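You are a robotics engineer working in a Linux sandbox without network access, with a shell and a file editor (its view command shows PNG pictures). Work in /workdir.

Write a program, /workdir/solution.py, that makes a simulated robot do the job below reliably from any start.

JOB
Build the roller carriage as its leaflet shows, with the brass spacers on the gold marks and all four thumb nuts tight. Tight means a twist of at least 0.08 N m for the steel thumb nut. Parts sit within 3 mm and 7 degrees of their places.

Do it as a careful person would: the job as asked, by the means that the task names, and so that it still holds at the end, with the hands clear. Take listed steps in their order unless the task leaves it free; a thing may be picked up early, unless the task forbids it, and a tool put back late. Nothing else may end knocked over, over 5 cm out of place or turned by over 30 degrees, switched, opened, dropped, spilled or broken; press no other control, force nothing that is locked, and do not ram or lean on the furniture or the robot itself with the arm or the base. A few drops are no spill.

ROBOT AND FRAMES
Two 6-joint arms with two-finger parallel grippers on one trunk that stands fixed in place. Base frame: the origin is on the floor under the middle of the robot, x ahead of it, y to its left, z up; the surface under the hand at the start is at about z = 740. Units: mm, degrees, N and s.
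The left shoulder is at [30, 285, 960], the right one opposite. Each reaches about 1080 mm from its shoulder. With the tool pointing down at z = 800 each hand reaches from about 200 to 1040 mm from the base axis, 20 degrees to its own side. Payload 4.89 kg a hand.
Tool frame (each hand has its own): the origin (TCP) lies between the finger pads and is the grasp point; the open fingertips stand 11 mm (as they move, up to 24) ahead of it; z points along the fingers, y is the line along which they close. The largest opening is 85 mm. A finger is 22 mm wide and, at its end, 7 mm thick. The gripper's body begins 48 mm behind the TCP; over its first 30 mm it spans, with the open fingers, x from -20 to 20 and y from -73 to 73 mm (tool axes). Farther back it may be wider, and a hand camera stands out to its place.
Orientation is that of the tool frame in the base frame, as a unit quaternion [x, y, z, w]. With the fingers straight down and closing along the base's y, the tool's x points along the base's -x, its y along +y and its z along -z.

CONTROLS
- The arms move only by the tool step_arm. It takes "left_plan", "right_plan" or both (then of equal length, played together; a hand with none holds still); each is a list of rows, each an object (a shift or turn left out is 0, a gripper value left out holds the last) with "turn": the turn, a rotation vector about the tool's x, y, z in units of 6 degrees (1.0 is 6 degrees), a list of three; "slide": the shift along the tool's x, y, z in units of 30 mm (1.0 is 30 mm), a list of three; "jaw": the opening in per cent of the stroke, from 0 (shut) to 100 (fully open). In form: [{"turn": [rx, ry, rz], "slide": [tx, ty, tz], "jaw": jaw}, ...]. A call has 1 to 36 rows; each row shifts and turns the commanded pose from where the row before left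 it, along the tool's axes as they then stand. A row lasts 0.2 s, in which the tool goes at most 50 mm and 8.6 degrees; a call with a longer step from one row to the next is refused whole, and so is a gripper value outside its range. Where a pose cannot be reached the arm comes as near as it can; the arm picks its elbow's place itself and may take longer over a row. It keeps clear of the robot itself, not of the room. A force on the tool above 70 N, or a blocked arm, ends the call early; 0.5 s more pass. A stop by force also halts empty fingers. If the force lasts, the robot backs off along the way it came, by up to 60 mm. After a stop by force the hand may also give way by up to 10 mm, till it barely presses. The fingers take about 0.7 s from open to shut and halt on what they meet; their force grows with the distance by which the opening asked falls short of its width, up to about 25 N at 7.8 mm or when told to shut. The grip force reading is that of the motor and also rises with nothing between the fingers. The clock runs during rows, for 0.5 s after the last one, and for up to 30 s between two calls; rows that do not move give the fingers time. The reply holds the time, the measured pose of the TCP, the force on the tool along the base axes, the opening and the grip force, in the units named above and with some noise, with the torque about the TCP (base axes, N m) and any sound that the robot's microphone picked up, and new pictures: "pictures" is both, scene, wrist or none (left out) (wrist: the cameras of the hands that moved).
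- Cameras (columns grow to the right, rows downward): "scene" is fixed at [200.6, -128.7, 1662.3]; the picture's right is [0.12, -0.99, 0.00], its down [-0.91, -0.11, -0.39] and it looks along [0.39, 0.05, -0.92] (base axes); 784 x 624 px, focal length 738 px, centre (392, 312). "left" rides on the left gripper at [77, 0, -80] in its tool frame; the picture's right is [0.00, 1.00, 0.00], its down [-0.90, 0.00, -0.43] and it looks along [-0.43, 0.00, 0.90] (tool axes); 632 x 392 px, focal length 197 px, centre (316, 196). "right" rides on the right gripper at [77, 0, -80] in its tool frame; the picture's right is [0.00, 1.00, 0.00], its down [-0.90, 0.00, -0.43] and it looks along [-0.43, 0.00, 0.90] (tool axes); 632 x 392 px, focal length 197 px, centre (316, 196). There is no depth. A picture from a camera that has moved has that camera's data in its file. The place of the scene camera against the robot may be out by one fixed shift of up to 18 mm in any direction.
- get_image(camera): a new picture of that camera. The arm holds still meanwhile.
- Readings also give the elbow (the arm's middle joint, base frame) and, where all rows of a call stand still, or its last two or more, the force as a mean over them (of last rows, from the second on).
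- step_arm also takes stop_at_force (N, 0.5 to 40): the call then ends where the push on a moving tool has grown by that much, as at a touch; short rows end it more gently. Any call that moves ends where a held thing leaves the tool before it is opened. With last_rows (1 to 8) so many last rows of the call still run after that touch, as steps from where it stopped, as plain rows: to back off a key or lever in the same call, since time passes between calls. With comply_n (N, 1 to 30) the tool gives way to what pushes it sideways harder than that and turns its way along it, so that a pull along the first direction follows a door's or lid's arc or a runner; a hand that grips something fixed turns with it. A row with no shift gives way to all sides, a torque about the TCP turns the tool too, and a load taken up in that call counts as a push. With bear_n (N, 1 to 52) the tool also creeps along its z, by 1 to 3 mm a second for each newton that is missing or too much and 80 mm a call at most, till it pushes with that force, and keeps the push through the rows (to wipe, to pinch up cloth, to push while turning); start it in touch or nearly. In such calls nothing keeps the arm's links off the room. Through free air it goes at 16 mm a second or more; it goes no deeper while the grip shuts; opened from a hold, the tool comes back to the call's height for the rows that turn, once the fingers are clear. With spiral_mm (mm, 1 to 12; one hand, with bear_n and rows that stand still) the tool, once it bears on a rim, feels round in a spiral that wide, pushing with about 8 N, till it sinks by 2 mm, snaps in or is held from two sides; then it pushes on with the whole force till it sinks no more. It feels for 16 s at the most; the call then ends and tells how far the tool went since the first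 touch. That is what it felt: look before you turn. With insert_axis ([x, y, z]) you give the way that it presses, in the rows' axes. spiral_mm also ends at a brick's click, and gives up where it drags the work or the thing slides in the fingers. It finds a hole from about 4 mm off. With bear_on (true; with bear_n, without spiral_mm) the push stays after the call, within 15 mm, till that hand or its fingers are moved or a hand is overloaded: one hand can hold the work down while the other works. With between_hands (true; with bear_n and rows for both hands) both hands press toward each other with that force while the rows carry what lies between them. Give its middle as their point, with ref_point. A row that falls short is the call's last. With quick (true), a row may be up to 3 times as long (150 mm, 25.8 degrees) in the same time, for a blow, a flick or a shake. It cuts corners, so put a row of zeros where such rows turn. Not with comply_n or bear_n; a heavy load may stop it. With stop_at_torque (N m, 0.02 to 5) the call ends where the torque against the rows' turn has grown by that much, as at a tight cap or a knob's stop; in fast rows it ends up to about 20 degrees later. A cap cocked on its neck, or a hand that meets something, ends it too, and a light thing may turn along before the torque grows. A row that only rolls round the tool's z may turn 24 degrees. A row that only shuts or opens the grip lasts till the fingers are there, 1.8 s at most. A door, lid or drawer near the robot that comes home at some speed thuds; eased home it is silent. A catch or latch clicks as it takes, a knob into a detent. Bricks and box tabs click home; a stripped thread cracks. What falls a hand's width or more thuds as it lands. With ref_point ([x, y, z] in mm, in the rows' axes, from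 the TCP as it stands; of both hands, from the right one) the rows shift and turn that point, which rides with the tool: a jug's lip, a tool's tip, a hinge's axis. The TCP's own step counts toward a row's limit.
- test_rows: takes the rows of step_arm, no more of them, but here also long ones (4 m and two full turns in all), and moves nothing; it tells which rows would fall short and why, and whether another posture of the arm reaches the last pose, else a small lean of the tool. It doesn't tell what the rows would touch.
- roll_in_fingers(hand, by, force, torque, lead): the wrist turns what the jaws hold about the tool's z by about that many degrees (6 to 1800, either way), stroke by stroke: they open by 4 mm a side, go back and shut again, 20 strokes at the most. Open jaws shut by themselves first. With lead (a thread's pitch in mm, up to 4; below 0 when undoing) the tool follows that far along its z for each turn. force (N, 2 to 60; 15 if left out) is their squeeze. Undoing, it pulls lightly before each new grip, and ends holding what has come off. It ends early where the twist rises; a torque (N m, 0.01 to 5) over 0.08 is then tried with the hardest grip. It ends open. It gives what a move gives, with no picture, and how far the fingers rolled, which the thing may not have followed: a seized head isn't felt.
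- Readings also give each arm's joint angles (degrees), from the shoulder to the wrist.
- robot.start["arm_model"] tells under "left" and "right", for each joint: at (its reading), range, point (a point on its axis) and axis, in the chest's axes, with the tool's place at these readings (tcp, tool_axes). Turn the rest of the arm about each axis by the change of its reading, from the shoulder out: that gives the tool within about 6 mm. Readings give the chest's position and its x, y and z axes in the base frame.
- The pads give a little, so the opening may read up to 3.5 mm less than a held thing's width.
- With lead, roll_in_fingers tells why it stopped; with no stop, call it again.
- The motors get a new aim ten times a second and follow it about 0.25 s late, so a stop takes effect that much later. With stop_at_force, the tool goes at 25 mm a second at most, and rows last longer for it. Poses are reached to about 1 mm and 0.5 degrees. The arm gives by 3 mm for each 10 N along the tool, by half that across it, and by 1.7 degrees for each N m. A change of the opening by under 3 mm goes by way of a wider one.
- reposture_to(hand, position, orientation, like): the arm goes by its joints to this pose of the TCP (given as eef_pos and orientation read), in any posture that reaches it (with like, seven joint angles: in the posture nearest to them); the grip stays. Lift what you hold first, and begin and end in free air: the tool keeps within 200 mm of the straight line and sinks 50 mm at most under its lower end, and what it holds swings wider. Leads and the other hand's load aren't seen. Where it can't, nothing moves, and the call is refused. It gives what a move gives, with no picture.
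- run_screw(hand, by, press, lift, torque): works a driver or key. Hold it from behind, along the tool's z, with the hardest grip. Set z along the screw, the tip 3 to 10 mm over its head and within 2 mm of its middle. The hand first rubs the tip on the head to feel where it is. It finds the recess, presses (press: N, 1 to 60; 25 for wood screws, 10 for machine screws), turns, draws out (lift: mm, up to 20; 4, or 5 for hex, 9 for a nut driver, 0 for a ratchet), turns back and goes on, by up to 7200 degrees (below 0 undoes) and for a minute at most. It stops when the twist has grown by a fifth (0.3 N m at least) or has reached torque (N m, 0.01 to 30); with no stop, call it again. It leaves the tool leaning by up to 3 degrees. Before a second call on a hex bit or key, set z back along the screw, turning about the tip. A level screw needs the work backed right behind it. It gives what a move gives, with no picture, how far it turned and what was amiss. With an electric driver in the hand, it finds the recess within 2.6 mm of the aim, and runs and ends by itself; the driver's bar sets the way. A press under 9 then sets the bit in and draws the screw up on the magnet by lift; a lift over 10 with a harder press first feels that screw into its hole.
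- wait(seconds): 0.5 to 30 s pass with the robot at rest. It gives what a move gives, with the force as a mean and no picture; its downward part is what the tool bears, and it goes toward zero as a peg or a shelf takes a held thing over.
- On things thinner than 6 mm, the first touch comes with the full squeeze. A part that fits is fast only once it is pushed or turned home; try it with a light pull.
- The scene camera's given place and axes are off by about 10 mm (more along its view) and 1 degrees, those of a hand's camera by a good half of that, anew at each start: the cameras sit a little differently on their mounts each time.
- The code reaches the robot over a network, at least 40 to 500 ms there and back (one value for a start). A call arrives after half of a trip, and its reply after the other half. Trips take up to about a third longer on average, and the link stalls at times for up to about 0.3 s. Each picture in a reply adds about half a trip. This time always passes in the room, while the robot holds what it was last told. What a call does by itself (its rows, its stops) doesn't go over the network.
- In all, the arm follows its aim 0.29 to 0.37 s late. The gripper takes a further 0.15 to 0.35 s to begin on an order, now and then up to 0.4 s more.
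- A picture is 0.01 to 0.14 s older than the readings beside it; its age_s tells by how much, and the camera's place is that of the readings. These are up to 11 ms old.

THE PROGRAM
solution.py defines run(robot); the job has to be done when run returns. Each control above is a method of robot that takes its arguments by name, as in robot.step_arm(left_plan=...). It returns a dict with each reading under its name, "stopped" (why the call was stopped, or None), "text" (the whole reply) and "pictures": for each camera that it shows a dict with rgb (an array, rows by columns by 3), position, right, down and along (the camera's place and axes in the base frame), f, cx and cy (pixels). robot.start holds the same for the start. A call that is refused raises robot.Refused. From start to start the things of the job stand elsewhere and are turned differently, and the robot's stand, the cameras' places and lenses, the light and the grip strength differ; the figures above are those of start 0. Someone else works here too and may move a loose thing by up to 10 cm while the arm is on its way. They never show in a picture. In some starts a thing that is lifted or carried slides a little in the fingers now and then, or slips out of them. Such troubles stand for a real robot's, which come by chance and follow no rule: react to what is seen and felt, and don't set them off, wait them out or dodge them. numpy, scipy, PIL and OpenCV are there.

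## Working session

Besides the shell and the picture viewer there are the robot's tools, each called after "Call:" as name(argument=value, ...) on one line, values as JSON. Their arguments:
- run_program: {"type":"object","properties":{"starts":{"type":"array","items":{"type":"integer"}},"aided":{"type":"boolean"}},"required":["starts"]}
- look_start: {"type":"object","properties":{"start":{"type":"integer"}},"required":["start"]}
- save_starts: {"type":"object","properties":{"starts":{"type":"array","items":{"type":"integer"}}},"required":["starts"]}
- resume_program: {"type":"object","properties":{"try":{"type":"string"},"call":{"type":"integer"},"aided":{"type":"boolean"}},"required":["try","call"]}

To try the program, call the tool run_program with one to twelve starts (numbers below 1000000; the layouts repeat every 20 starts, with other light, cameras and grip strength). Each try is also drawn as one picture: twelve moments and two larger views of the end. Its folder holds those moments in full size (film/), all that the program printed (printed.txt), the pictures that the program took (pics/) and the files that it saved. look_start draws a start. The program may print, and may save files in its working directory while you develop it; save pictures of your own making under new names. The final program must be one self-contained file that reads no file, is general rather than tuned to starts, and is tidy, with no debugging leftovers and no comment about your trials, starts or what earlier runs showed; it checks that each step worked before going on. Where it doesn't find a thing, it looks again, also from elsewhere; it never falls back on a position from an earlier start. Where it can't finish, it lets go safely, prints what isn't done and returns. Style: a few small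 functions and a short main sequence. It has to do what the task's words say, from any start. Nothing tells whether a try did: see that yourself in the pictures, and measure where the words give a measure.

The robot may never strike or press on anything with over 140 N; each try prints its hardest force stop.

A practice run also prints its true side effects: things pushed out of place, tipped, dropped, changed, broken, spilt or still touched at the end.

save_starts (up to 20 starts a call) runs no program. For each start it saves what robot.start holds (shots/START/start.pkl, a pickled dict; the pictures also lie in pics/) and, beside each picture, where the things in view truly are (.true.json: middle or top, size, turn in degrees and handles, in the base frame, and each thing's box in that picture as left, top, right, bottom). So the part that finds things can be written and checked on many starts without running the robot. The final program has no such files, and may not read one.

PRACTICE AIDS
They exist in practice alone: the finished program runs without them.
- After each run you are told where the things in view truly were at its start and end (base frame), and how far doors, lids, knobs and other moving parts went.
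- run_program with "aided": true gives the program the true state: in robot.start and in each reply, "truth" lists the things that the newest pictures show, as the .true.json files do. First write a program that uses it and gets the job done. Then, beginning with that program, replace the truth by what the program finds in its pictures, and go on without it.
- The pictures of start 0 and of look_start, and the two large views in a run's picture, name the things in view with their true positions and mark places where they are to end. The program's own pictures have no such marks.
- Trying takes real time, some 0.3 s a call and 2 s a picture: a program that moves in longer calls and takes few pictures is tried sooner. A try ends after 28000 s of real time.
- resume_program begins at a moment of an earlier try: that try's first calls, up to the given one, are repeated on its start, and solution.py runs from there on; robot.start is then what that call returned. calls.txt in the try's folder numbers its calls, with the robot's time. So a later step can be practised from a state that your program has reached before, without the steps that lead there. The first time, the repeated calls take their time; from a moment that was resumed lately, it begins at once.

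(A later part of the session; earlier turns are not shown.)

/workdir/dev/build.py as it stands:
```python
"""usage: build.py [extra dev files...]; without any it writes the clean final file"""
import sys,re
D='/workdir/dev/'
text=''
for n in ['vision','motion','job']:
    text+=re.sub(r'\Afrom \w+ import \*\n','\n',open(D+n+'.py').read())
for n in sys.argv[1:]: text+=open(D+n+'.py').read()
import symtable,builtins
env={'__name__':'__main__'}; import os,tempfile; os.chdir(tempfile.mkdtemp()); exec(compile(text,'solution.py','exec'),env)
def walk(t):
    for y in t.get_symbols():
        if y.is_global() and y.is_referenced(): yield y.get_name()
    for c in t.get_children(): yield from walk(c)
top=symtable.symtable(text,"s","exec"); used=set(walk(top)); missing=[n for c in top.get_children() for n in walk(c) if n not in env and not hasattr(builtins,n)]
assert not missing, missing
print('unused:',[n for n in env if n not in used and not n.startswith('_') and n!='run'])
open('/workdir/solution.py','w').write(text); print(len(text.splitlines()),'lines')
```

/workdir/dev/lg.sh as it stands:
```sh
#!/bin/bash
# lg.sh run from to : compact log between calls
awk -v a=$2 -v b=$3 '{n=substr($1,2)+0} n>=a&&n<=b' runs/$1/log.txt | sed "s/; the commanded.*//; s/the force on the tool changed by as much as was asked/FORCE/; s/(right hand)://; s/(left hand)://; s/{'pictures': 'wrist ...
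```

Call:
run_program(starts=[112,113,114,115,116,117,118,119,120,121,122,123], aided=true)

```text
start 112: the program ran to its end; ended at 587 s after 352 calls; force stops 0; side effects: none; picture: runs/037_start112/film.png
truly, at the start (base frame, mm): black carriage plate middle [575.0, -82.0, 770.0], turned -111.0 degrees; round spacer middle [702.0, 102.0, 746.0], turned 175.0 degrees; white guide roller middle [453.0, -45.0, 746.0], turned 62.0 degrees; round spacer middle [638.0, 124.0, 746.0], turned 117.0 degrees; white guide roller middle [382.0, 89.0, 746.0], turned 15.0 degrees; brass spacer middle [431.0, 111.0, 746.0], turned 74.0 degrees; white guide roller middle [400.0, -144.0, 746.0], turned -60.0 degrees; brass spacer middle [463.0, -151.0, 746.0], turned -32.0 degrees; white guide roller middle [649.0, -205.0, 746.0], turned 143.0 degrees; orange bridge bar middle [542.0, 50.0, 744.0], turned -69.0 degrees; orange bridge bar middle [458.0, -209.0, 744.0], turned -77.0 degrees; steel thumb nut middle [397.0, -7.0, 747.0], turned 128.0 degrees; steel thumb nut middle [326.0, 36.0, 747.0], turned -48.0 degrees; steel thumb nut middle [509.0, -281.0, 747.0], turned -121.0 degrees; steel thumb nut middle [677.0, -296.0, 747.0], turned 64.0 degrees; pulley middle [630.0, -440.0, 749.0], turned 90.0 degrees
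truly, at the end (base frame, mm): black carriage plate middle [575.0, -83.0, 770.0], turned -111.0 degrees; round spacer middle [625.0, -65.0, 756.0], turned -156.0 degrees; white guide roller middle [550.0, -37.0, 768.0], turned 90.0 degrees; round spacer middle [550.0, -36.0, 756.0], turned 145.0 degrees; white guide roller middle [526.0, -100.0, 768.0], turned 114.0 degrees; brass spacer middle [600.0, -129.0, 756.0], turned 9.0 degrees; white guide roller middle [625.0, -65.0, 768.0], turned -32.0 degrees; brass spacer middle [526.0, -100.0, 756.0], turned 69.0 degrees; white guide roller middle [600.0, -129.0, 768.0], turned 102.0 degrees; orange bridge bar middle [563.0, -114.0, 778.0], turned -111.0 degrees; orange bridge bar middle [588.0, -51.0, 778.0], turned -111.0 degrees; steel thumb nut middle [550.0, -37.0, 796.0], turned 146.0 degrees; steel thumb nut middle [600.0, -129.0, 796.0], turned -139.0 degrees; steel thumb nut middle [526.0, -100.0, 796.0], turned 18.0 degrees; steel thumb nut middle [625.0, -65.0, 796.0], turned 62.0 degrees; flat spares box right front ear middle [355.0, -420.0, 741.0], turned to -0.0 degrees (shut 90.0, open 0.0)
truly, parts that move: flat spares box inner wall turns from 90 (shut) to 0 (open) degrees: 0 at the start, 0 to 0 on the way, 0 at the end; flat spares box right front ear turns from 90 (shut) to 0 (open) degrees: -0 at the start, -0 to -0 on the way, -0 at the end
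Trying again: the brass spacer isn't as it was seen before.
calls 352 rt 932

start 113: the program ran to its end; ended at 632 s after 361 calls; force stops 0; side effects: none; picture: runs/037_start113/film.png
truly, at the start (base frame, mm): black carriage plate middle [323.0, 33.0, 770.0], turned -10.0 degrees; round spacer middle [354.0, 196.0, 746.0], turned 90.0 degrees; white guide roller middle [474.0, 102.0, 746.0], turned -87.0 degrees; round spacer middle [370.0, -88.0, 746.0], turned -12.0 degrees; white guide roller middle [563.0, -2.0, 746.0], turned 151.0 degrees; brass spacer middle [439.0, -3.0, 746.0], turned 68.0 degrees; white guide roller middle [575.0, -149.0, 746.0], turned 88.0 degrees; brass spacer middle [495.0, -31.0, 746.0], turned -47.0 degrees; white guide roller middle [516.0, -125.0, 746.0], turned 167.0 degrees; orange bridge bar middle [247.0, 191.0, 744.0], turned 145.0 degrees; orange bridge bar middle [354.0, -128.0, 744.0], turned 87.0 degrees; steel thumb nut middle [486.0, 12.0, 747.0], turned 146.0 degrees; steel thumb nut middle [433.0, 46.0, 747.0], turned 150.0 degrees; steel thumb nut middle [220.0, -36.0, 747.0], turned 154.0 degrees; steel thumb nut middle [444.0, 150.0, 747.0], turned -103.0 degrees; spares box leaflet middle [724.0, -490.0, 873.0], turned -90.0 degrees
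truly, at the end (base frame, mm): black carriage plate middle [324.0, 34.0, 770.0], turned -11.0 degrees; round spacer middle [298.0, 79.0, 756.0], turned 107.0 degrees; white guide roller middle [298.0, 79.0, 768.0], turned -58.0 degrees; round spacer middle [283.0, 1.0, 756.0], turned 97.0 degrees; white guide roller middle [365.0, 67.0, 768.0], turned -170.0 degrees; brass spacer middle [365.0, 66.0, 756.0], turned 109.0 degrees; white guide roller middle [350.0, -12.0, 768.0], turned 47.0 degrees; brass spacer middle [349.0, -12.0, 756.0], turned -71.0 degrees; white guide roller middle [283.0, 1.0, 768.0], turned -55.0 degrees; orange bridge bar middle [291.0, 40.0, 778.0], turned 169.0 degrees; orange bridge bar middle [357.0, 27.0, 778.0], turned 169.0 degrees; steel thumb nut middle [283.0, 1.0, 796.0], turned -95.0 degrees; steel thumb nut middle [298.0, 79.0, 796.0], turned 180.0 degrees; steel thumb nut middle [365.0, 67.0, 796.0], turned 162.0 degrees; steel thumb nut middle [350.0, -12.0, 796.0], turned -176.0 degrees; flat spares box middle [350.0, -422.0, 741.0], turned -180.0 degrees
truly, parts that move: flat spares box inner wall turns from 90 (shut) to 0 (open) degrees: 0 at the start, 0 to 0 on the way, 0 at the end; flat spares box left front ear turns from 90 (shut) to 0 (open) degrees: -0 at the start, -0 to -0 on the way, -0 at the end
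calls 361 rt 1003

start 114: the program ran to its end; ended at 677 s after 385 calls; force stops 0; side effects: none; picture: runs/037_start114/film.png
truly, at the start (base frame, mm): black carriage plate middle [567.0, -50.0, 770.0], turned 127.0 degrees; round spacer middle [661.0, 93.0, 746.0], turned -49.0 degrees; white guide roller middle [444.0, 5.0, 746.0], turned 129.0 degrees; round spacer middle [425.0, -138.0, 746.0], turned 153.0 degrees; white guide roller middle [382.0, -114.0, 746.0], turned -132.0 degrees; brass spacer middle [688.0, -145.0, 746.0], turned 134.0 degrees; white guide roller middle [731.0, -251.0, 746.0], turned 143.0 degrees; brass spacer middle [736.0, -31.0, 746.0], turned 0.0 degrees; white guide roller middle [601.0, -174.0, 746.0], turned 96.0 degrees; orange bridge bar middle [580.0, 110.0, 744.0], turned 55.0 degrees; orange bridge bar middle [498.0, -235.0, 744.0], turned -125.0 degrees; steel thumb nut middle [514.0, -181.0, 747.0], turned 130.0 degrees; steel thumb nut middle [484.0, -146.0, 747.0], turned -90.0 degrees; steel thumb nut middle [678.0, 11.0, 747.0], turned 109.0 degrees; steel thumb nut middle [766.0, -178.0, 747.0], turned 3.0 degrees; roller carriage leaflet middle [800.0, 150.0, 873.0], turned -48.0 degrees
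truly, at the end (base frame, mm): black carriage plate middle [565.0, -50.0, 770.0], turned 127.0 degrees; round spacer middle [618.0, -53.0, 756.0], turned 142.0 degrees; white guide roller middle [513.0, -47.0, 768.0], turned -155.0 degrees; round spacer middle [554.0, -101.0, 756.0], turned 59.0 degrees; white guide roller middle [554.0, -101.0, 768.0], turned 144.0 degrees; brass spacer middle [513.0, -46.0, 756.0], turned -114.0 degrees; white guide roller middle [618.0, -53.0, 768.0], turned -151.0 degrees; brass spacer middle [577.0, 1.0, 756.0], turned 7.0 degrees; white guide roller middle [577.0, 1.0, 768.0], turned 113.0 degrees; orange bridge bar middle [586.0, -77.0, 778.0], turned 127.0 degrees; orange bridge bar middle [545.0, -23.0, 778.0], turned -53.0 degrees; steel thumb nut middle [513.0, -47.0, 796.0], turned -131.0 degrees; steel thumb nut middle [618.0, -53.0, 796.0], turned -83.0 degrees; steel thumb nut middle [577.0, 1.0, 796.0], turned 115.0 degrees; steel thumb nut middle [554.0, -101.0, 796.0], turned -70.0 degrees
truly, parts that move: flat spares box inner wall turns from 90 (shut) to 0 (open) degrees: 0 at the start, 0 to 0 on the way, 0 at the end; flat spares box left front ear turns from 90 (shut) to 0 (open) degrees: -0 at the start, -0 to -0 on the way, -0 at the end
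Trying again: the part has slipped out of the fingers.
Putting a fallen round spacer right.
Trying again: the round spacer isn't as it was seen before.
calls 385 rt 1079

start 115: the program ran to its end; ended at 642 s after 364 calls; force stops 0; side effects: none; picture: runs/037_start115/film.png
truly, at the start (base frame, mm): black carriage plate middle [446.0, 59.0, 770.0], turned -50.0 degrees; round spacer middle [672.0, 36.0, 746.0], turned -113.0 degrees; white guide roller middle [588.0, 9.0, 746.0], turned 34.0 degrees; round spacer middle [581.0, -77.0, 746.0], turned 14.0 degrees; white guide roller middle [369.0, 135.0, 746.0], turned -32.0 degrees; brass spacer middle [574.0, 156.0, 746.0], turned -168.0 degrees; white guide roller middle [645.0, -52.0, 746.0], turned 84.0 degrees; brass spacer middle [629.0, -135.0, 746.0], turned -129.0 degrees; white guide roller middle [701.0, -107.0, 746.0], turned -116.0 degrees; orange bridge bar middle [551.0, 286.0, 744.0], turned -83.0 degrees; orange bridge bar middle [841.0, -44.0, 744.0], turned 23.0 degrees; steel thumb nut middle [434.0, 204.0, 747.0], turned 18.0 degrees; steel thumb nut middle [609.0, 54.0, 747.0], turned 45.0 degrees; steel thumb nut middle [700.0, 98.0, 747.0], turned 66.0 degrees; steel thumb nut middle [702.0, -20.0, 747.0], turned 103.0 degrees; roller carriage leaflet middle [818.0, 279.0, 873.0], turned -51.0 degrees
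truly, at the end (base frame, mm): black carriage plate middle [446.0, 59.0, 770.0], turned -50.0 degrees; round spacer middle [455.0, 111.0, 756.0], turned -113.0 degrees; white guide roller middle [393.0, 59.0, 768.0], turned 123.0 degrees; round spacer middle [393.0, 60.0, 756.0], turned 115.0 degrees; white guide roller middle [455.0, 110.0, 768.0], turned -52.0 degrees; brass spacer middle [498.0, 59.0, 756.0], turned -171.0 degrees; white guide roller middle [437.0, 7.0, 768.0], turned 4.0 degrees; brass spacer middle [437.0, 7.0, 756.0], turned 130.0 degrees; white guide roller middle [499.0, 59.0, 768.0], turned -106.0 degrees; orange bridge bar middle [425.0, 85.0, 778.0], turned -50.0 degrees; orange bridge bar middle [468.0, 33.0, 778.0], turned -50.0 degrees; steel thumb nut middle [455.0, 111.0, 796.0], turned -2.0 degrees; steel thumb nut middle [437.0, 7.0, 796.0], turned -43.0 degrees; steel thumb nut middle [498.0, 58.0, 796.0], turned 64.0 degrees; steel thumb nut middle [393.0, 59.0, 796.0], turned -157.0 degrees
truly, parts that move: flat spares box right front ear turns from 90 (shut) to 0 (open) degrees: -0 at the start, -0 to -0 on the way, -0 at the end; flat spares box inner wall turns from 90 (shut) to 0 (open) degrees: 0 at the start, 0 to 0 on the way, 0 at the end
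calls 364 rt 1081

start 116: the program ran to its end; ended at 686 s after 380 calls; force stops 0; side effects: none; picture: runs/037_start116/film.png
truly, at the start (base frame, mm): black carriage plate middle [527.0, 74.0, 770.0], turned -45.0 degrees; round spacer middle [646.0, 58.0, 746.0], turned 141.0 degrees; white guide roller middle [378.0, -15.0, 746.0], turned 155.0 degrees; round spacer middle [258.0, 84.0, 746.0], turned 27.0 degrees; white guide roller middle [316.0, 102.0, 746.0], turned -64.0 degrees; brass spacer middle [481.0, 161.0, 746.0], turned -55.0 degrees; white guide roller middle [570.0, -104.0, 746.0], turned -148.0 degrees; brass spacer middle [450.0, -22.0, 746.0], turned 4.0 degrees; white guide roller middle [784.0, -13.0, 746.0], turned 139.0 degrees; orange bridge bar middle [378.0, 81.0, 744.0], turned -54.0 degrees; orange bridge bar middle [620.0, -20.0, 744.0], turned 89.0 degrees; steel thumb nut middle [577.0, 157.0, 747.0], turned -37.0 degrees; steel thumb nut middle [389.0, 213.0, 747.0], turned -111.0 degrees; steel thumb nut middle [521.0, 198.0, 747.0], turned -80.0 degrees; steel thumb nut middle [503.0, -44.0, 747.0], turned 128.0 degrees; roller carriage leaflet middle [739.0, 290.0, 873.0], turned -43.0 degrees
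truly, at the end (base frame, mm): black carriage plate middle [526.0, 74.0, 770.0], turned -45.0 degrees; round spacer middle [474.0, 70.0, 756.0], turned -123.0 degrees; white guide roller middle [473.0, 70.0, 768.0], turned -120.0 degrees; round spacer middle [530.0, 126.0, 756.0], turned -7.0 degrees; white guide roller middle [522.0, 22.0, 768.0], turned -169.0 degrees; brass spacer middle [578.0, 78.0, 756.0], turned -45.0 degrees; white guide roller middle [530.0, 127.0, 768.0], turned -133.0 degrees; brass spacer middle [521.0, 22.0, 756.0], turned -107.0 degrees; white guide roller middle [578.0, 78.0, 768.0], turned 153.0 degrees; orange bridge bar middle [502.0, 98.0, 778.0], turned -45.0 degrees; orange bridge bar middle [550.0, 50.0, 778.0], turned 135.0 degrees; steel thumb nut middle [521.0, 22.0, 796.0], turned -143.0 degrees; steel thumb nut middle [578.0, 78.0, 796.0], turned -122.0 degrees; steel thumb nut middle [530.0, 126.0, 796.0], turned -86.0 degrees; steel thumb nut middle [473.0, 70.0, 796.0], turned -137.0 degrees
truly, parts that move: flat spares box inner wall turns from 90 (shut) to 0 (open) degrees: 0 at the start, 0 to 0 on the way, 0 at the end; flat spares box right front ear turns from 90 (shut) to 0 (open) degrees: -0 at the start, -0 to -0 on the way, -0 at the end
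Trying again: the part has slipped out of the fingers.
calls 380 rt 1051

start 117: the program ran to its end; ended at 680 s after 383 calls; force stops 0; side effects: none; picture: runs/037_start117/film.png
truly, at the start (base frame, mm): black carriage plate middle [688.0, 61.0, 770.0], turned -147.0 degrees; round spacer middle [602.0, 125.0, 746.0], turned -104.0 degrees; white guide roller middle [589.0, 367.0, 746.0], turned 64.0 degrees; round spacer middle [575.0, 171.0, 746.0], turned 150.0 degrees; white guide roller middle [469.0, 186.0, 746.0], turned 28.0 degrees; brass spacer middle [546.0, 215.0, 746.0], turned -94.0 degrees; white guide roller middle [708.0, -110.0, 746.0], turned -99.0 degrees; brass spacer middle [808.0, -50.0, 746.0], turned 137.0 degrees; white guide roller middle [754.0, -37.0, 746.0], turned -165.0 degrees; orange bridge bar middle [607.0, -46.0, 744.0], turned -91.0 degrees; orange bridge bar middle [596.0, -158.0, 744.0], turned 59.0 degrees; steel thumb nut middle [765.0, 126.0, 747.0], turned 127.0 degrees; steel thumb nut middle [602.0, 252.0, 747.0], turned -75.0 degrees; steel thumb nut middle [461.0, 71.0, 747.0], turned -164.0 degrees; steel thumb nut middle [830.0, 40.0, 747.0], turned 68.0 degrees; flat spares box right front ear middle [760.0, -258.0, 741.0], turned to -0.0 degrees (shut 90.0, open 0.0)
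truly, at the end (base frame, mm): black carriage plate middle [686.0, 62.0, 770.0], turned -147.0 degrees; white guide roller middle [680.0, 10.0, 768.0], turned -42.0 degrees; white guide roller middle [636.0, 77.0, 768.0], turned 90.0 degrees; white guide roller middle [737.0, 47.0, 768.0], turned -96.0 degrees; white guide roller middle [693.0, 113.0, 768.0], turned -162.0 degrees; orange bridge bar middle [715.0, 80.0, 778.0], turned 33.0 degrees; orange bridge bar middle [658.0, 43.0, 778.0], turned -147.0 degrees; steel thumb nut middle [693.0, 114.0, 796.0], turned 179.0 degrees; steel thumb nut middle [737.0, 46.0, 796.0], turned -92.0 degrees; steel thumb nut middle [679.0, 10.0, 796.0], turned 89.0 degrees; steel thumb nut middle [636.0, 77.0, 796.0], turned -48.0 degrees
truly, parts that move: flat spares box right front ear turns from 90 (shut) to 0 (open) degrees: -0 at the start, -0 to -0 on the way, -0 at the end; flat spares box inner wall turns from 90 (shut) to 0 (open) degrees: 0 at the start, 0 to 0 on the way, 0 at the end; flat spares box left front ear turns from 90 (shut) to 0 (open) degrees: -0 at the start, -0 to -0 on the way, -0 at the end
calls 383 rt 1053

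start 118: the program ran to its end; ended at 571 s after 340 calls; force stops 0; side effects: none; picture: runs/037_start118/film.png
truly, at the start (base frame, mm): black carriage plate middle [643.0, 32.0, 770.0], turned -51.0 degrees; round spacer middle [743.0, -96.0, 746.0], turned -146.0 degrees; white guide roller middle [536.0, 69.0, 746.0], turned -75.0 degrees; round spacer middle [754.0, 103.0, 746.0], turned 119.0 degrees; white guide roller middle [548.0, -66.0, 746.0], turned 71.0 degrees; brass spacer middle [844.0, -13.0, 746.0], turned 20.0 degrees; white guide roller middle [687.0, -107.0, 746.0], turned -151.0 degrees; brass spacer middle [443.0, -39.0, 746.0], turned -12.0 degrees; white guide roller middle [825.0, -68.0, 746.0], turned 0.0 degrees; orange bridge bar middle [478.0, 22.0, 744.0], turned 54.0 degrees; orange bridge bar middle [631.0, -175.0, 744.0], turned 62.0 degrees; steel thumb nut middle [510.0, 134.0, 747.0], turned -87.0 degrees; steel thumb nut middle [693.0, 118.0, 747.0], turned 57.0 degrees; steel thumb nut middle [872.0, -162.0, 747.0], turned -23.0 degrees; steel thumb nut middle [610.0, 147.0, 747.0], turned -56.0 degrees; flat spares box right front ear middle [795.0, -364.0, 741.0], turned to -0.0 degrees (shut 90.0, open 0.0)
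truly, at the end (base frame, mm): black carriage plate middle [642.0, 33.0, 770.0], turned -50.0 degrees; round spacer middle [590.0, 34.0, 756.0], turned -47.0 degrees; white guide roller middle [651.0, 84.0, 768.0], turned -85.0 degrees; round spacer middle [651.0, 84.0, 756.0], turned 118.0 degrees; white guide roller middle [632.0, -19.0, 768.0], turned -19.0 degrees; brass spacer middle [632.0, -19.0, 756.0], turned -51.0 degrees; white guide roller middle [694.0, 32.0, 768.0], turned -142.0 degrees; brass spacer middle [694.0, 32.0, 756.0], turned -51.0 degrees; white guide roller middle [590.0, 33.0, 768.0], turned 110.0 degrees; orange bridge bar middle [664.0, 6.0, 778.0], turned 130.0 degrees; orange bridge bar middle [620.0, 59.0, 778.0], turned 129.0 degrees; steel thumb nut middle [651.0, 84.0, 796.0], turned -97.0 degrees; steel thumb nut middle [633.0, -19.0, 796.0], turned -65.0 degrees; steel thumb nut middle [589.0, 33.0, 796.0], turned 78.0 degrees; steel thumb nut middle [694.0, 32.0, 796.0], turned -67.0 degrees
truly, parts that move: flat spares box right front ear turns from 90 (shut) to 0 (open) degrees: -0 at the start, -0 to -0 on the way, -0 at the end; flat spares box inner wall turns from 90 (shut) to 0 (open) degrees: 0 at the start, 0 to 0 on the way, 0 at the end; flat spares box left front ear turns from 90 (shut) to 0 (open) degrees: -0 at the start, -0 to -0 on the way, -0 at the end
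calls 340 rt 923

start 119: the program ran to its end; ended at 716 s after 397 calls; force stops 0; side effects: none; picture: runs/037_start119/film.png
truly, at the start (base frame, mm): black carriage plate middle [579.0, 1.0, 770.0], turned 131.0 degrees; round spacer middle [509.0, -287.0, 746.0], turned 26.0 degrees; white guide roller middle [361.0, -108.0, 746.0], turned 155.0 degrees; round spacer middle [730.0, -83.0, 746.0], turned -132.0 degrees; white guide roller middle [316.0, 12.0, 746.0], turned -174.0 degrees; brass spacer middle [698.0, -134.0, 746.0], turned 161.0 degrees; white guide roller middle [666.0, -65.0, 746.0], turned 139.0 degrees; brass spacer middle [768.0, -113.0, 746.0], turned -66.0 degrees; white guide roller middle [472.0, -123.0, 746.0], turned 73.0 degrees; orange bridge bar middle [383.0, -54.0, 744.0], turned -133.0 degrees; orange bridge bar middle [579.0, -184.0, 744.0], turned 51.0 degrees; steel thumb nut middle [451.0, 57.0, 747.0], turned -84.0 degrees; steel thumb nut middle [629.0, -142.0, 747.0], turned 81.0 degrees; steel thumb nut middle [475.0, 101.0, 747.0], turned -123.0 degrees; steel thumb nut middle [565.0, -241.0, 747.0], turned -56.0 degrees; roller carriage leaflet middle [781.0, 197.0, 873.0], turned -35.0 degrees
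truly, at the end (base frame, mm): black carriage plate middle [578.0, 4.0, 770.0], turned 130.0 degrees; round spacer middle [570.0, -48.0, 756.0], turned 17.0 degrees; white guide roller middle [570.0, -48.0, 768.0], turned 56.0 degrees; round spacer middle [631.0, 4.0, 756.0], turned -123.0 degrees; white guide roller middle [526.0, 4.0, 768.0], turned -122.0 degrees; brass spacer middle [586.0, 56.0, 756.0], turned -171.0 degrees; white guide roller middle [631.0, 4.0, 768.0], turned 147.0 degrees; brass spacer middle [526.0, 4.0, 756.0], turned 10.0 degrees; white guide roller middle [586.0, 56.0, 768.0], turned 69.0 degrees; orange bridge bar middle [600.0, -22.0, 778.0], turned 130.0 degrees; orange bridge bar middle [556.0, 30.0, 778.0], turned 130.0 degrees; steel thumb nut middle [525.0, 4.0, 796.0], turned -4.0 degrees; steel thumb nut middle [569.0, -48.0, 796.0], turned -2.0 degrees; steel thumb nut middle [586.0, 56.0, 796.0], turned -130.0 degrees; steel thumb nut middle [630.0, 4.0, 796.0], turned -36.0 degrees
truly, parts that move: flat spares box right front ear turns from 90 (shut) to 0 (open) degrees: -0 at the start, -0 to -0 on the way, -0 at the end; flat spares box inner wall turns from 90 (shut) to 0 (open) degrees: 0 at the start, 0 to 0 on the way, 0 at the end; door lever turns from 0 (shut) to 40 (open) degrees: -0 at the start, -0 to -0 on the way, -0 at the end; flat spares box left front ear turns from 90 (shut) to 0 (open) degrees: -0 at the start, -0 to -0 on the way, -0 at the end
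Trying again: the part has slipped out of the fingers.
calls 397 rt 1162

start 120: the program ran to its end; ended at 791 s after 344 calls; force stops 0; side effects: none; picture: runs/037_start120/film.png
truly, at the start (base frame, mm): black carriage plate middle [487.0, 5.0, 770.0], turned 64.0 degrees; round spacer middle [577.0, -165.0, 746.0], turned -1.0 degrees; white guide roller middle [401.0, -81.0, 746.0], turned 119.0 degrees; round spacer middle [429.0, -122.0, 746.0], turned -29.0 degrees; white guide roller middle [493.0, 203.0, 746.0], turned 46.0 degrees; brass spacer middle [660.0, -130.0, 746.0], turned -65.0 degrees; white guide roller middle [448.0, -169.0, 746.0], turned -48.0 degrees; brass spacer middle [682.0, -76.0, 746.0], turned -21.0 degrees; white guide roller middle [731.0, -139.0, 746.0], turned 89.0 degrees; orange bridge bar middle [542.0, -99.0, 744.0], turned 141.0 degrees; orange bridge bar middle [633.0, -266.0, 744.0], turned -22.0 degrees; steel thumb nut middle [759.0, -48.0, 747.0], turned -65.0 degrees; steel thumb nut middle [609.0, 37.0, 747.0], turned -168.0 degrees; steel thumb nut middle [565.0, 74.0, 747.0], turned -83.0 degrees; steel thumb nut middle [512.0, -206.0, 747.0], turned -30.0 degrees; roller carriage leaflet middle [780.0, 191.0, 873.0], turned -41.0 degrees
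truly, at the end (base frame, mm): black carriage plate middle [486.0, 5.0, 770.0], turned 64.0 degrees; round spacer middle [508.0, -43.0, 756.0], turned -57.0 degrees; white guide roller middle [435.0, -9.0, 768.0], turned -127.0 degrees; round spacer middle [435.0, -8.0, 756.0], turned 83.0 degrees; white guide roller middle [537.0, 18.0, 768.0], turned 50.0 degrees; brass spacer middle [465.0, 53.0, 756.0], turned 3.0 degrees; white guide roller middle [507.0, -43.0, 768.0], turned -103.0 degrees; brass spacer middle [537.0, 18.0, 756.0], turned 64.0 degrees; white guide roller middle [465.0, 53.0, 768.0], turned 134.0 degrees; orange bridge bar middle [501.0, 36.0, 778.0], turned 64.0 degrees; orange bridge bar middle [471.0, -25.0, 778.0], turned -116.0 degrees; steel thumb nut middle [435.0, -8.0, 796.0], turned 57.0 degrees; steel thumb nut middle [537.0, 18.0, 796.0], turned -144.0 degrees; steel thumb nut middle [465.0, 53.0, 796.0], turned -59.0 degrees; steel thumb nut middle [508.0, -43.0, 796.0], turned -85.0 degrees
truly, parts that move: flat spares box right front ear turns from 90 (shut) to 0 (open) degrees: -0 at the start, -0 to -0 on the way, -0 at the end; flat spares box inner wall turns from 90 (shut) to 0 (open) degrees: 0 at the start, 0 to 0 on the way, 0 at the end; door lever turns from 0 (shut) to 40 (open) degrees: -0 at the start, -0 to -0 on the way, -0 at the end; flat spares box left front ear turns from 90 (shut) to 0 (open) degrees: -0 at the start, -0 to -0 on the way, -0 at the end
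calls 344 rt 1133

start 121: the program ran to its end; ended at 702 s after 326 calls; force stops 0; side effects: none; picture: runs/037_start121/film.png
truly, at the start (base frame, mm): black carriage plate middle [610.0, 7.0, 770.0], turned -60.0 degrees; round spacer middle [520.0, -185.0, 746.0], turned -1.0 degrees; white guide roller middle [410.0, -164.0, 746.0], turned 90.0 degrees; round spacer middle [451.0, 83.0, 746.0], turned -25.0 degrees; white guide roller middle [310.0, -46.0, 746.0], turned 16.0 degrees; brass spacer middle [502.0, 57.0, 746.0], turned 93.0 degrees; white guide roller middle [579.0, -277.0, 746.0], turned -74.0 degrees; brass spacer middle [677.0, -105.0, 746.0], turned 164.0 degrees; white guide roller middle [518.0, -80.0, 746.0], turned -117.0 degrees; orange bridge bar middle [363.0, 35.0, 744.0], turned -133.0 degrees; orange bridge bar middle [728.0, -113.0, 744.0], turned 138.0 degrees; steel thumb nut middle [281.0, -1.0, 747.0], turned -110.0 degrees; steel thumb nut middle [532.0, 127.0, 747.0], turned 119.0 degrees; steel thumb nut middle [550.0, -144.0, 747.0], turned 121.0 degrees; steel thumb nut middle [788.0, -158.0, 747.0], turned 61.0 degrees; flat spares box inner wall middle [720.0, -296.0, 741.0], turned to 0.0 degrees (shut 90.0, open 0.0)
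truly, at the end (base frame, mm): black carriage plate middle [608.0, 6.0, 770.0], turned -59.0 degrees; round spacer middle [625.0, 56.0, 756.0], turned -1.0 degrees; white guide roller middle [556.0, 15.0, 768.0], turned -129.0 degrees; round spacer middle [557.0, 15.0, 756.0], turned 45.0 degrees; white guide roller middle [625.0, 55.0, 768.0], turned -23.0 degrees; brass spacer middle [660.0, -3.0, 756.0], turned 60.0 degrees; white guide roller middle [591.0, -44.0, 768.0], turned -154.0 degrees; brass spacer middle [591.0, -44.0, 756.0], turned 120.0 degrees; white guide roller middle [660.0, -3.0, 768.0], turned -127.0 degrees; orange bridge bar middle [591.0, 35.0, 778.0], turned 121.0 degrees; orange bridge bar middle [626.0, -23.0, 778.0], turned 120.0 degrees; steel thumb nut middle [591.0, -44.0, 796.0], turned 132.0 degrees; steel thumb nut middle [660.0, -3.0, 796.0], turned 101.0 degrees; steel thumb nut middle [557.0, 15.0, 796.0], turned -149.0 degrees; steel thumb nut middle [625.0, 55.0, 796.0], turned 62.0 degrees
truly, parts that move: flat spares box inner wall turns from 90 (shut) to 0 (open) degrees: 0 at the start, 0 to 0 on the way, 0 at the end; door lever turns from 0 (shut) to 40 (open) degrees: -0 at the start, -0 to -0 on the way, -0 at the end; flat spares box left front ear turns from 90 (shut) to 0 (open) degrees: -0 at the start, -0 to -0 on the way, -0 at the end
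calls 326 rt 1061

start 122: the program ran to its end; ended at 693 s after 362 calls; force stops 0; side effects: none; picture: runs/037_start122/film.png
truly, at the start (base frame, mm): black carriage plate middle [630.0, 73.0, 770.0], turned -142.0 degrees; round spacer middle [517.0, -57.0, 746.0], turned 43.0 degrees; white guide roller middle [721.0, 129.0, 746.0], turned 125.0 degrees; round spacer middle [494.0, 89.0, 746.0], turned -109.0 degrees; white guide roller middle [659.0, -120.0, 746.0], turned -84.0 degrees; brass spacer middle [711.0, -35.0, 746.0], turned 125.0 degrees; white guide roller middle [537.0, -106.0, 746.0], turned 54.0 degrees; brass spacer middle [752.0, -156.0, 746.0], turned 46.0 degrees; white guide roller middle [823.0, -76.0, 746.0], turned -39.0 degrees; orange bridge bar middle [558.0, 145.0, 744.0], turned 132.0 degrees; orange bridge bar middle [774.0, 34.0, 744.0], turned -180.0 degrees; steel thumb nut middle [494.0, 169.0, 747.0], turned -114.0 degrees; steel thumb nut middle [740.0, 205.0, 747.0], turned -17.0 degrees; steel thumb nut middle [538.0, -25.0, 747.0], turned -5.0 degrees; steel thumb nut middle [685.0, 167.0, 747.0], turned 66.0 degrees; flat spares box right front ear middle [795.0, -293.0, 741.0], turned to -0.0 degrees (shut 90.0, open 0.0)
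truly, at the end (base frame, mm): black carriage plate middle [629.0, 73.0, 770.0], turned -142.0 degrees; white guide roller middle [627.0, 21.0, 768.0], turned 33.0 degrees; white guide roller middle [680.0, 62.0, 768.0], turned -76.0 degrees; white guide roller middle [631.0, 126.0, 768.0], turned 62.0 degrees; white guide roller middle [578.0, 83.0, 768.0], turned 99.0 degrees; orange bridge bar middle [603.0, 52.0, 778.0], turned -142.0 degrees; orange bridge bar middle [656.0, 94.0, 778.0], turned -142.0 degrees; steel thumb nut middle [681.0, 62.0, 796.0], turned -126.0 degrees; steel thumb nut middle [627.0, 21.0, 796.0], turned -47.0 degrees; steel thumb nut middle [631.0, 125.0, 796.0], turned -7.0 degrees; steel thumb nut middle [578.0, 83.0, 796.0], turned 137.0 degrees
truly, parts that move: flat spares box right front ear turns from 90 (shut) to 0 (open) degrees: -0 at the start, -0 to -0 on the way, -0 at the end; flat spares box inner wall turns from 90 (shut) to 0 (open) degrees: 0 at the start, 0 to 0 on the way, 0 at the end
calls 362 rt 1064

start 123: the program ran to its end; ended at 696 s after 377 calls; force stops 0; side effects: none; picture: runs/037_start123/film.png
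truly, at the start (base frame, mm): black carriage plate middle [564.0, 65.0, 770.0], turned -53.0 degrees; round spacer middle [488.0, 304.0, 746.0], turned -146.0 degrees; white guide roller middle [310.0, 39.0, 746.0], turned 135.0 degrees; round spacer middle [490.0, -51.0, 746.0], turned 38.0 degrees; white guide roller middle [451.0, 130.0, 746.0], turned 142.0 degrees; brass spacer middle [642.0, 154.0, 746.0], turned -4.0 degrees; white guide roller middle [618.0, -106.0, 746.0], turned 110.0 degrees; brass spacer middle [635.0, -15.0, 746.0], turned -120.0 degrees; white guide roller middle [703.0, 85.0, 746.0], turned -101.0 degrees; orange bridge bar middle [426.0, -1.0, 744.0], turned -56.0 degrees; orange bridge bar middle [498.0, -141.0, 744.0], turned -60.0 degrees; steel thumb nut middle [348.0, 66.0, 747.0], turned -20.0 degrees; steel thumb nut middle [521.0, 231.0, 747.0], turned -110.0 degrees; steel thumb nut middle [674.0, -45.0, 747.0], turned -7.0 degrees; steel thumb nut middle [542.0, -198.0, 747.0], turned 168.0 degrees; roller carriage leaflet middle [763.0, 261.0, 873.0], turned -44.0 degrees
truly, at the end (base frame, mm): black carriage plate middle [564.0, 70.0, 770.0], turned -52.0 degrees; round spacer middle [576.0, 121.0, 756.0], turned -169.0 degrees; white guide roller middle [617.0, 67.0, 768.0], turned 112.0 degrees; round spacer middle [512.0, 73.0, 756.0], turned 122.0 degrees; white guide roller middle [576.0, 122.0, 768.0], turned 143.0 degrees; brass spacer middle [617.0, 67.0, 756.0], turned 6.0 degrees; white guide roller middle [512.0, 72.0, 768.0], turned -126.0 degrees; brass spacer middle [553.0, 19.0, 756.0], turned 128.0 degrees; white guide roller middle [553.0, 19.0, 768.0], turned 168.0 degrees; orange bridge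 bar middle [585.0, 44.0, 778.0], turned -52.0 degrees; orange bridge bar middle [544.0, 97.0, 778.0], turned -52.0 degrees; steel thumb nut middle [576.0, 121.0, 796.0], turned -41.0 degrees; steel thumb nut middle [553.0, 19.0, 796.0], turned 146.0 degrees; steel thumb nut middle [617.0, 68.0, 796.0], turned -1.0 degrees; steel thumb nut middle [512.0, 73.0, 796.0], turned -74.0 degrees
truly, parts that move: flat spares box inner wall turns from 90 (shut) to 0 (open) degrees: 0 at the start, 0 to 0 on the way, 0 at the end; flat spares box right front ear turns from 90 (shut) to 0 (open) degrees: -0 at the start, -0 to -0 on the way, -0 at the end
Trying again: the guide roller isn't as it was seen before.
calls 377 rt 1204
```

```bash
cd /workdir && dev/lg.sh 036_start100 134 152 200; echo; dev/lg.sh 036_start111 249 266 200
```

```text
[134 263s rt567] . r 4r at [492.49 202.29 770.1 60.26 -0.14 -0.21] F [-0.2, 0.5, -0.2] Mz -0.03 w 47.8 g 0.0 j7 -15.3 
[135 264s rt572] . r 1r PIC at [492.29 202.39 770. 60.26 -0.14 -0.21] F [0, -0.1, 0.5] Mz -0.04 w 47.8 g 0.1 j7 -15.3 
[135 264s rt572] T [('rolle', [493, 203, 746], 46, 0)]
[135 264s rt574] < look_at [ <guide roller [492.75 202.8 ] yaw -0.0 sup 0.76 gr [ 0.07 -0.12 0.01]>] 
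[136 266s rt576] . r 3r at [492.49 202.29 761.9 60.26 -0.14 -0.21] F [0.1, 0, 0] Mz -0.01 w 47.8 g 0.0 j7 -15.3 
[137 268s rt579] . r 8r {force': 5.0} at [492.99 202.99 742.3 60.26 -0.14 -0.21] F [0, 0.8, 0] Mz -0.04 w 47.8 g 0.2 j7 -15.3 
[138 270s rt581] . r jaw0 at [492.89 202.99 742.5 60.26 -0.14 -0.21] F [-1.1, 0.4, 0.4] Mz 0.01 w 31.0 g 40.5 j7 -15.3 
[138 270s rt581] < pick <guide roller [492.75 202.8 ] yaw -0.0 sup 0.76 gr [ 0.07 -0.12 0.01]> 
[139 271s rt586] . r 4r at [491.49 202.69 814.2 60.26 -0.14 -0.21] F [-0.7, 0, -0.2] Mz 0.01 w 31.0 g 41.2 j7 -15.2 
[139 271s rt586] T [('rolle', [492, 203, 818], 46, 0)]
[139 271s rt586] > line_up [ right guide roller@[-34. -40.]]
[140 274s rt592] . r 12r at [507.93 -42.4 813.9 -26.01 0.16 0.2 ] F [-1, -1.1, -0.1] Mz -0.02 w 31.0 g 40.9 j7 53.0 
[140 274s rt592] T [('space', [508, -41, 756], -58, 0), ('rolle', [508, -42, 821], -41, 0)]
[141 274s rt594] . settle [-0.01 -1.59 -0.6 -0.2 0.16 0.2 ] [-0.25 -0.57 -0.5 -0.06 0.05 0.22]
[142 276s rt597] . r 1r PIC at [507.68 -41.39 814. -25.88 0.05 0.22] F [-0.5, -0.6, -0.4] Mz 0.01 w 31.0 g 40.6 j7 53.0 
[142 276s rt597] T [('space', [508, -41, 756], -58, 0), ('rolle', [507, -41, 821], -41, 0)]
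[142 276s rt597] < check_plate < [486.86 7.05] yaw 64.2 sup 0.76 gr [-0.01]>
[142 276s rt597] ! held_part Trouble('the guide roller has slipped')
[142 276s rt597] ! line_up Trouble('the guide roller has slipped')
[142 276s rt597] ! mount Trouble('the guide roller has slipped')
[143 280s rt609] . r 12r at [493.04 203.11 812.9 60. -0.26 -0.02] F [0.4, -1.2, -0.3] Mz 0.02 w 31.0 g 40.6 j7 -14.9 
[143 280s rt609] T [('rolle', [493, 203, 820], 45, 0)]
[144 281s rt615] . r 2r at [491.98 203.63 767.4 59.9 -0.16 0.04] F [-0.8, 0.1, -0.2] Mz 0.01 w 31.0 g 41.1 j7 -14.7 
[144 281s rt615] T [('rolle', [492, 203, 775], 45, 0)]
[145 283s rt620] . r 9r {force': 5.0} at [492.08 203.33 742.1 59.9 -0.16 0.04] F [1.2, 0.2, -0.2] Mz -0.02 w 31.0 g 40.9 j7 -14.8 
[145 283s rt620] T [('rolle', [492, 203, 750], 45, 0)]
[146 285s rt623] . r jaw47 at [492.08 203.23 742.1 59.9 -0.16 0.04] F [-0.5, 0.5, 0] Mz 0.01 w 46.7 g 0.1 j7 -14.8 
[147 286s rt626] . r 4r at [490.98 201.93 810.9 59.9 -0.16 0.04] F [1.1, 0, 0.4] Mz -0.01 w 46.7 g 0.0 j7 -14.7 
[147 286s rt626] > mount [ guide roller@[-34. -40.]]
[147 286s rt626] > locate [ guide roller]
[147 286s rt626] < locate <guide roller [ 730.88 -139.38] yaw -0.0 sup 0.72 gr [ 0.32 -0.04 0.14]> 
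[148 288s rt627] . r jaw48 at [491.98 202.43 810.8 59.9 -0.16 0.04] F [-0.2, 1.2, -0.3] Mz 0.0 w 48.1 g 0.0 j7 -14.8 
[148 288s rt627] > pick [ right <guide roller [ 730.88 -139.38] yaw -0.0 sup 0.72 gr [ 0.32 -0.04 0.14]>]
[149 291s rt630] . r 10r at [ 729.93 -140.9 813.1 20.04 0.15 -0.21] F [0.5, -1.3, -0.3] Mz -0.01 w 48.1 g 0.1 j7 -8.1 
[150 292s rt633] . r 1r PIC at [ 730.04 -140.67 813. 20.15 0.34 0.06] F [0.1, -0.2, -0.1] Mz 0.02 w 48.1 g 0.0 j7 -8.1 
[150 292s rt633] T [('rolle', [731, -139, 746], 89, 0)]
[150 292s rt634] < look_at [ <guide roller [ 730.97 -139.18] yaw -0.0 sup 0.70 gr [-0.14 -0. 0.16]>] 
[150 292s rt634] < grip_pose [20. 0.] 
[151 294s rt636] . r 1r at [ 729.79 -139.78 812.9 20.15 0.23 0.04] F [-0.1, 0, 0.2] Mz -0.05 w 48.1 g 0.0 j7 -8.0 
[152 295s rt638] . r 4r at [ 729.89 -139.78 769.4 20.15 0.23 0.04] F [0.1, -0.3, -0.3] Mz 0.0 w 48.1 g 0.1 j7 -8.0 

[249 524s rt1098] . r 6r at [ 814.85 -177.76 812.9 37.56 0.11 -0.33] F [-0.1, -0.1, -0.1] Mz 0.02 w 38.2 g 0.0 j7 -29.6 
[250 525s rt1102] . r 1r PIC at [ 815.07 -177.91 812.7 37.56 0.07 -0.22] F [-0.1, 0, 0.5] Mz 0.01 w 38.2 g 0.0 j7 -29.6 
[250 525s rt1102] T [('bar', [813, -176, 744], -53, 0)]
[250 525s rt1103] < look_at [ <bridge bar [ 813.74 -175.73] yaw 127.4 sup 0.92 gr [-0.37 -0.26 0.29]>] 
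[250 525s rt1103] < grip_pose [37.4 0. ] 
[251 527s rt1105] . r 1r at [ 814.97 -176.91 812.4 37.56 0.07 -0.22] F [0.6, -0.3, -1] Mz 0.02 w 38.2 g 0.1 j7 -29.5 
[252 529s rt1107] . r 4r at [ 813.67 -177.41 769.5 37.56 0.07 -0.22] F [0.2, -0.2, 0.4] Mz 0.0 w 38.2 g 0.0 j7 -29.5 
[253 530s rt1109] . r 1r PIC at [ 813.67 -177.41 769.5 37.56 0.07 -0.22] F [-0.8, -0.4, 0.1] Mz -0.01 w 38.2 g 0.1 j7 -29.5 
[253 530s rt1109] T [('bar', [813, -176, 744], -53, 0)]
[253 530s rt1110] < look_at [ <bridge bar [ 813.37 -175.8 ] yaw 127.4 sup 0.87 gr [-0.29 -0.07 0.1 ]>] 
[254 533s rt1116] . r 3r at [ 812.17 -176.41 762. 37.56 0.07 -0.22] F [0.3, -0.6, 0] Mz 0.0 w 38.2 g 0.1 j7 -29.4 
[255 536s rt1120] . r 8r {force': 5.0} at [ 813.73 -175.34 747.4 37.56 0.15 -0.07] F [-0.5, 1.3, 1.8] Mz 0.0 w 38.2 g 0.5 j7 -29.3 row 8 FORCE
[255 536s rt1120] > drag_free [ right <bridge bar [ 813.37 -175.8 ] yaw 127.4 sup 0.87 gr [-0.29 -0.07 0.1 ]>]
[256 537s rt1121] . r 1r at [ 814.37 -175.31 765.2 37.56 0.07 -0.22] F [0.6, -0.6, -0.2] Mz -0.04 w 38.2 g 0.0 j7 -29.4 
[257 539s rt1125] . r jaw0 at [ 814.57 -175.51 765.4 37.56 0.07 -0.22] F [-0.9, 0.3, 0] Mz 0.02 w 0.0 g 32.8 j7 -29.4 
[258 542s rt1133] . r 12r {force': 5.0} at [ 813.57 -175.61 749. 37.56 0.07 -0.22] F [-0.5, 0.3, 0.6] Mz -0.03 w 0.0 g 32.8 j7 -29.4 row 12 FORCE
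[259 543s rt1137] . r 1r at [ 813.57 -175.61 748.9 37.56 0.07 -0.22] F [-0.3, -0.7, 2.7] Mz 0.02 w 0.0 g 33.0 j7 -29.4 
[260 546s rt1145] . r 9r {force': 10.0} at [ 790.08 -172.82 748.6 37.56 0.25 -0.03] F [1.1, -0.7, 2.1] Mz 0.02 w 0.0 g 33.3 j7 -28.9 
[260 546s rt1145] ! drag_free Trouble('the bridge bar had to be drawn clear')
[260 546s rt1145] ! pick Trouble('the bridge bar had to be drawn clear')
[260 546s rt1145] ! mount Trouble('the bridge bar had to be drawn clear')
[261 548s rt1149] . r 6r at [ 787.27 -172.01 811.8 37.56 0.07 -0.22] F [1.1, 0.1, 0] Mz 0.0 w 0.0 g 32.9 j7 -28.8 
[261 548s rt1149] > mount [ bridge bar@[34. -0.]]
[261 548s rt1149] > locate [ bridge bar]
[261 548s rt1149] < locate <bridge bar [ 813.37 -175.8 ] yaw 127.4 sup 0.87 gr [-0.29 -0.07 0.1 ]> 
[262 550s rt1152] . r jaw38 at [ 787.47 -172.01 811.5 37.56 0.07 -0.22] F [-0.4, 0.4, -0.6] Mz 0.01 w 37.9 g 0.2 j7 -28.8 
[262 550s rt1152] > pick [ right <bridge bar [ 813.37 -175.8 ] yaw 127.4 sup 0.87 gr [-0.29 -0.07 0.1 ]>]
[263 551s rt1153] . r 1r at [ 813.17 -174.31 810.6 37.56 0.07 -0.22] F [0.2, -1.1, -0.3] Mz -0.02 w 37.9 g 0.0 j7 -29.3 
[264 552s rt1156] . r 1r PIC at [ 813.27 -174.41 810.6 37.56 0.07 -0.22] F [0.2, 0.3, -0.1] Mz 0.0 w 37.9 g 0.1 j7 -29.3 
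[264 552s rt1156] T [('plate', [662, 14, 770], -46, 0)]
[264 552s rt1158] ! look_at Trouble("the bridge bar isn't as it was seen before")
[264 552s rt1158] ! pick Trouble("the bridge bar isn't as it was seen before")
[264 552s rt1158] ! mount Trouble("the bridge bar isn't as it was seen before")
[264 552s rt1158] > mount [ bridge bar@[34. -0.]]
[264 552s rt1158] > locate [ bridge bar]
[264 552s rt1158] < locate <bridge bar [ 842.03 -147.52] yaw 125.8 sup 0.83 gr [-0.49 -0.3 0.22]> 
[265 555s rt1160] . r jaw38 at [ 813.27 -174.41 810.6 37.56 0.07 -0.22] F [-0.7, -0.8, -0.6] Mz 0.04 w 37.9 g 0.1 j7 -29.3 
[265 555s rt1160] > pick [ right <bridge bar [ 842.03 -147.52] yaw 125.8 sup 0.83 gr [-0.49 -0.3 0.22]>]
[266 556s rt1162] . r 1r at [ 842.67 -148.41 811.1 36. 0.07 -0.22] F [0.8, -0.1, -0.6] Mz 0.03 w 37.9 g 0.1 j7 -26.2 
```

```bash
cd /workdir && cat dev/t13.py | head -40; python3 dev/t13.py 037 | tail -30
```

```text
import re,glob,numpy as np,ast
# in-hand offsets: truth minus fingertips, at the lift, and before the descent; and insertion effort
for f in sorted(glob.glob('/workdir/runs/%s_*/log.txt' % __import__('sys').argv[1])):
    L=open(f).read().split('\n'); out=[]; eff=[]; at=None; off=[]; inside=False
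    for l in L:
        m=re.search(r' at \[([^\]]*)\].* w ([\d.]+)',l)
        if m: at=np.array(m[1].split(),float); w=float(m[2])
        if '> pick' in l: off=[]
        if ' T [' in l and at[2]>805 and w>10:
            for t in ast.literal_eval(l[l.index(' T [')+3:]):
                if abs(t[1][2]-at[2]-5)<9 and 'plate' not in t[0]:
                    d=np.array(t[1])-at[:3]; a=np.radians(at[3]); off.append((round(d[0]*np.cos(a)+d[1]*np.sin(a)),round(d[2]),t[3]))
        if '> slide_on' in l:
            eff.append(''); inside=True
            if off and (max(abs(o[0]) for o in off)>2 or max(abs(o[1]-4.5) for o in off)>3.6 or max(o[2]%180 for o in off)>1): out.append((l.split()[0][1:],l.split('@')[0].split()[-1],off))
        if '< slide_on' in l or '! slide' in l: inside=False
        if inside and 'stop_at_force' in l: eff[-1]+='.'
        if inside and 'spiral' in l: eff[-1]+='S'
    print(f.split('/')[-2],' '.join(eff)); 
    for o in out: print('    ',str(o).replace(' ',''))
037_start112 . ... ... . . . .. . . . . . .. .
037_start113 . ....S .. . . . .. . . .... . . .. . .
037_start114 ... . . . . . . ....S . .. . . . .
     ('317','nut',[(0,6,2),(0,6,2),(0,6,2),(0,6,2)])
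037_start115 . . .. . . . . . . .. . . .. .
     ('272','bar',[(7,2,0),(7,2,0),(7,2,0),(6,3,0)])
037_start116 . . . . . . . . . . . . . .
037_start117 . . . .. . .. . . . . . . . .
     ('94','spacer',[(6,4,0),(6,5,0),(6,4,0),(7,4,0)])
     ('254','bar',[(4,-1,0),(4,0,0),(4,0,0),(4,-1,0)])
     ('274','bar',[(-4,3,0),(-5,3,0),(-5,3,0),(-5,2,0)])
037_start118 ... . . . . . .. . . . . . ... .
     ('54','spacer',[(3,5,1),(2,5,0),(3,5,0),(2,5,0)])
     ('166','roller',[(-3,5,0),(-2,6,0),(-3,6,0),(-3,5,0)])
     ('308','nut',[(1,8,1),(0,9,0),(0,8,0),(0,9,0)])
037_start119 . . . . .. . . ....S ... . . . . .
037_start120 . . . . .. . . .. . .. . . . . .
     ('249','bar',[(4,3,0),(4,0,2),(4,1,2),(4,0,2),(5,1,1),(5,1,1),(5,0,1),(5,0,1),(5,1,1)])
     ('256','bar',[(4,3,0),(4,0,2),(4,1,2),(4,0,2),(5,1,1),(5,1,1),(5,0,1),(5,0,1),(5,1,1)])
037_start121 . . . . . . . . .. . . . . .
     ('278','nut',[(0,4,2),(0,5,1),(0,5,1),(0,5,1)])
     ('318','nut',[(1,5,2),(0,5,2),(0,4,2),(1,5,2)])
037_start122 . . . . . . .. . ... . . . . .
037_start123 ....S . . . ....S ....S . . . .. . . . .
```

```bash
cd /workdir && python3 dev/build.py && cp solution.py dev/final_v3.py && awk 'length>120' solution.py | wc -l; grep -n -i "truth\|pickle\|open(" solution.py; ls v | head -30
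```

```text
unused: ['ROUND', 'Step']
1177 lines
0
a.png
cal.pkl
det.pkl
fix0.npy
leaf.png
sc0.png
sc1.png
sc2.png
sc3.png
sc4.png
```

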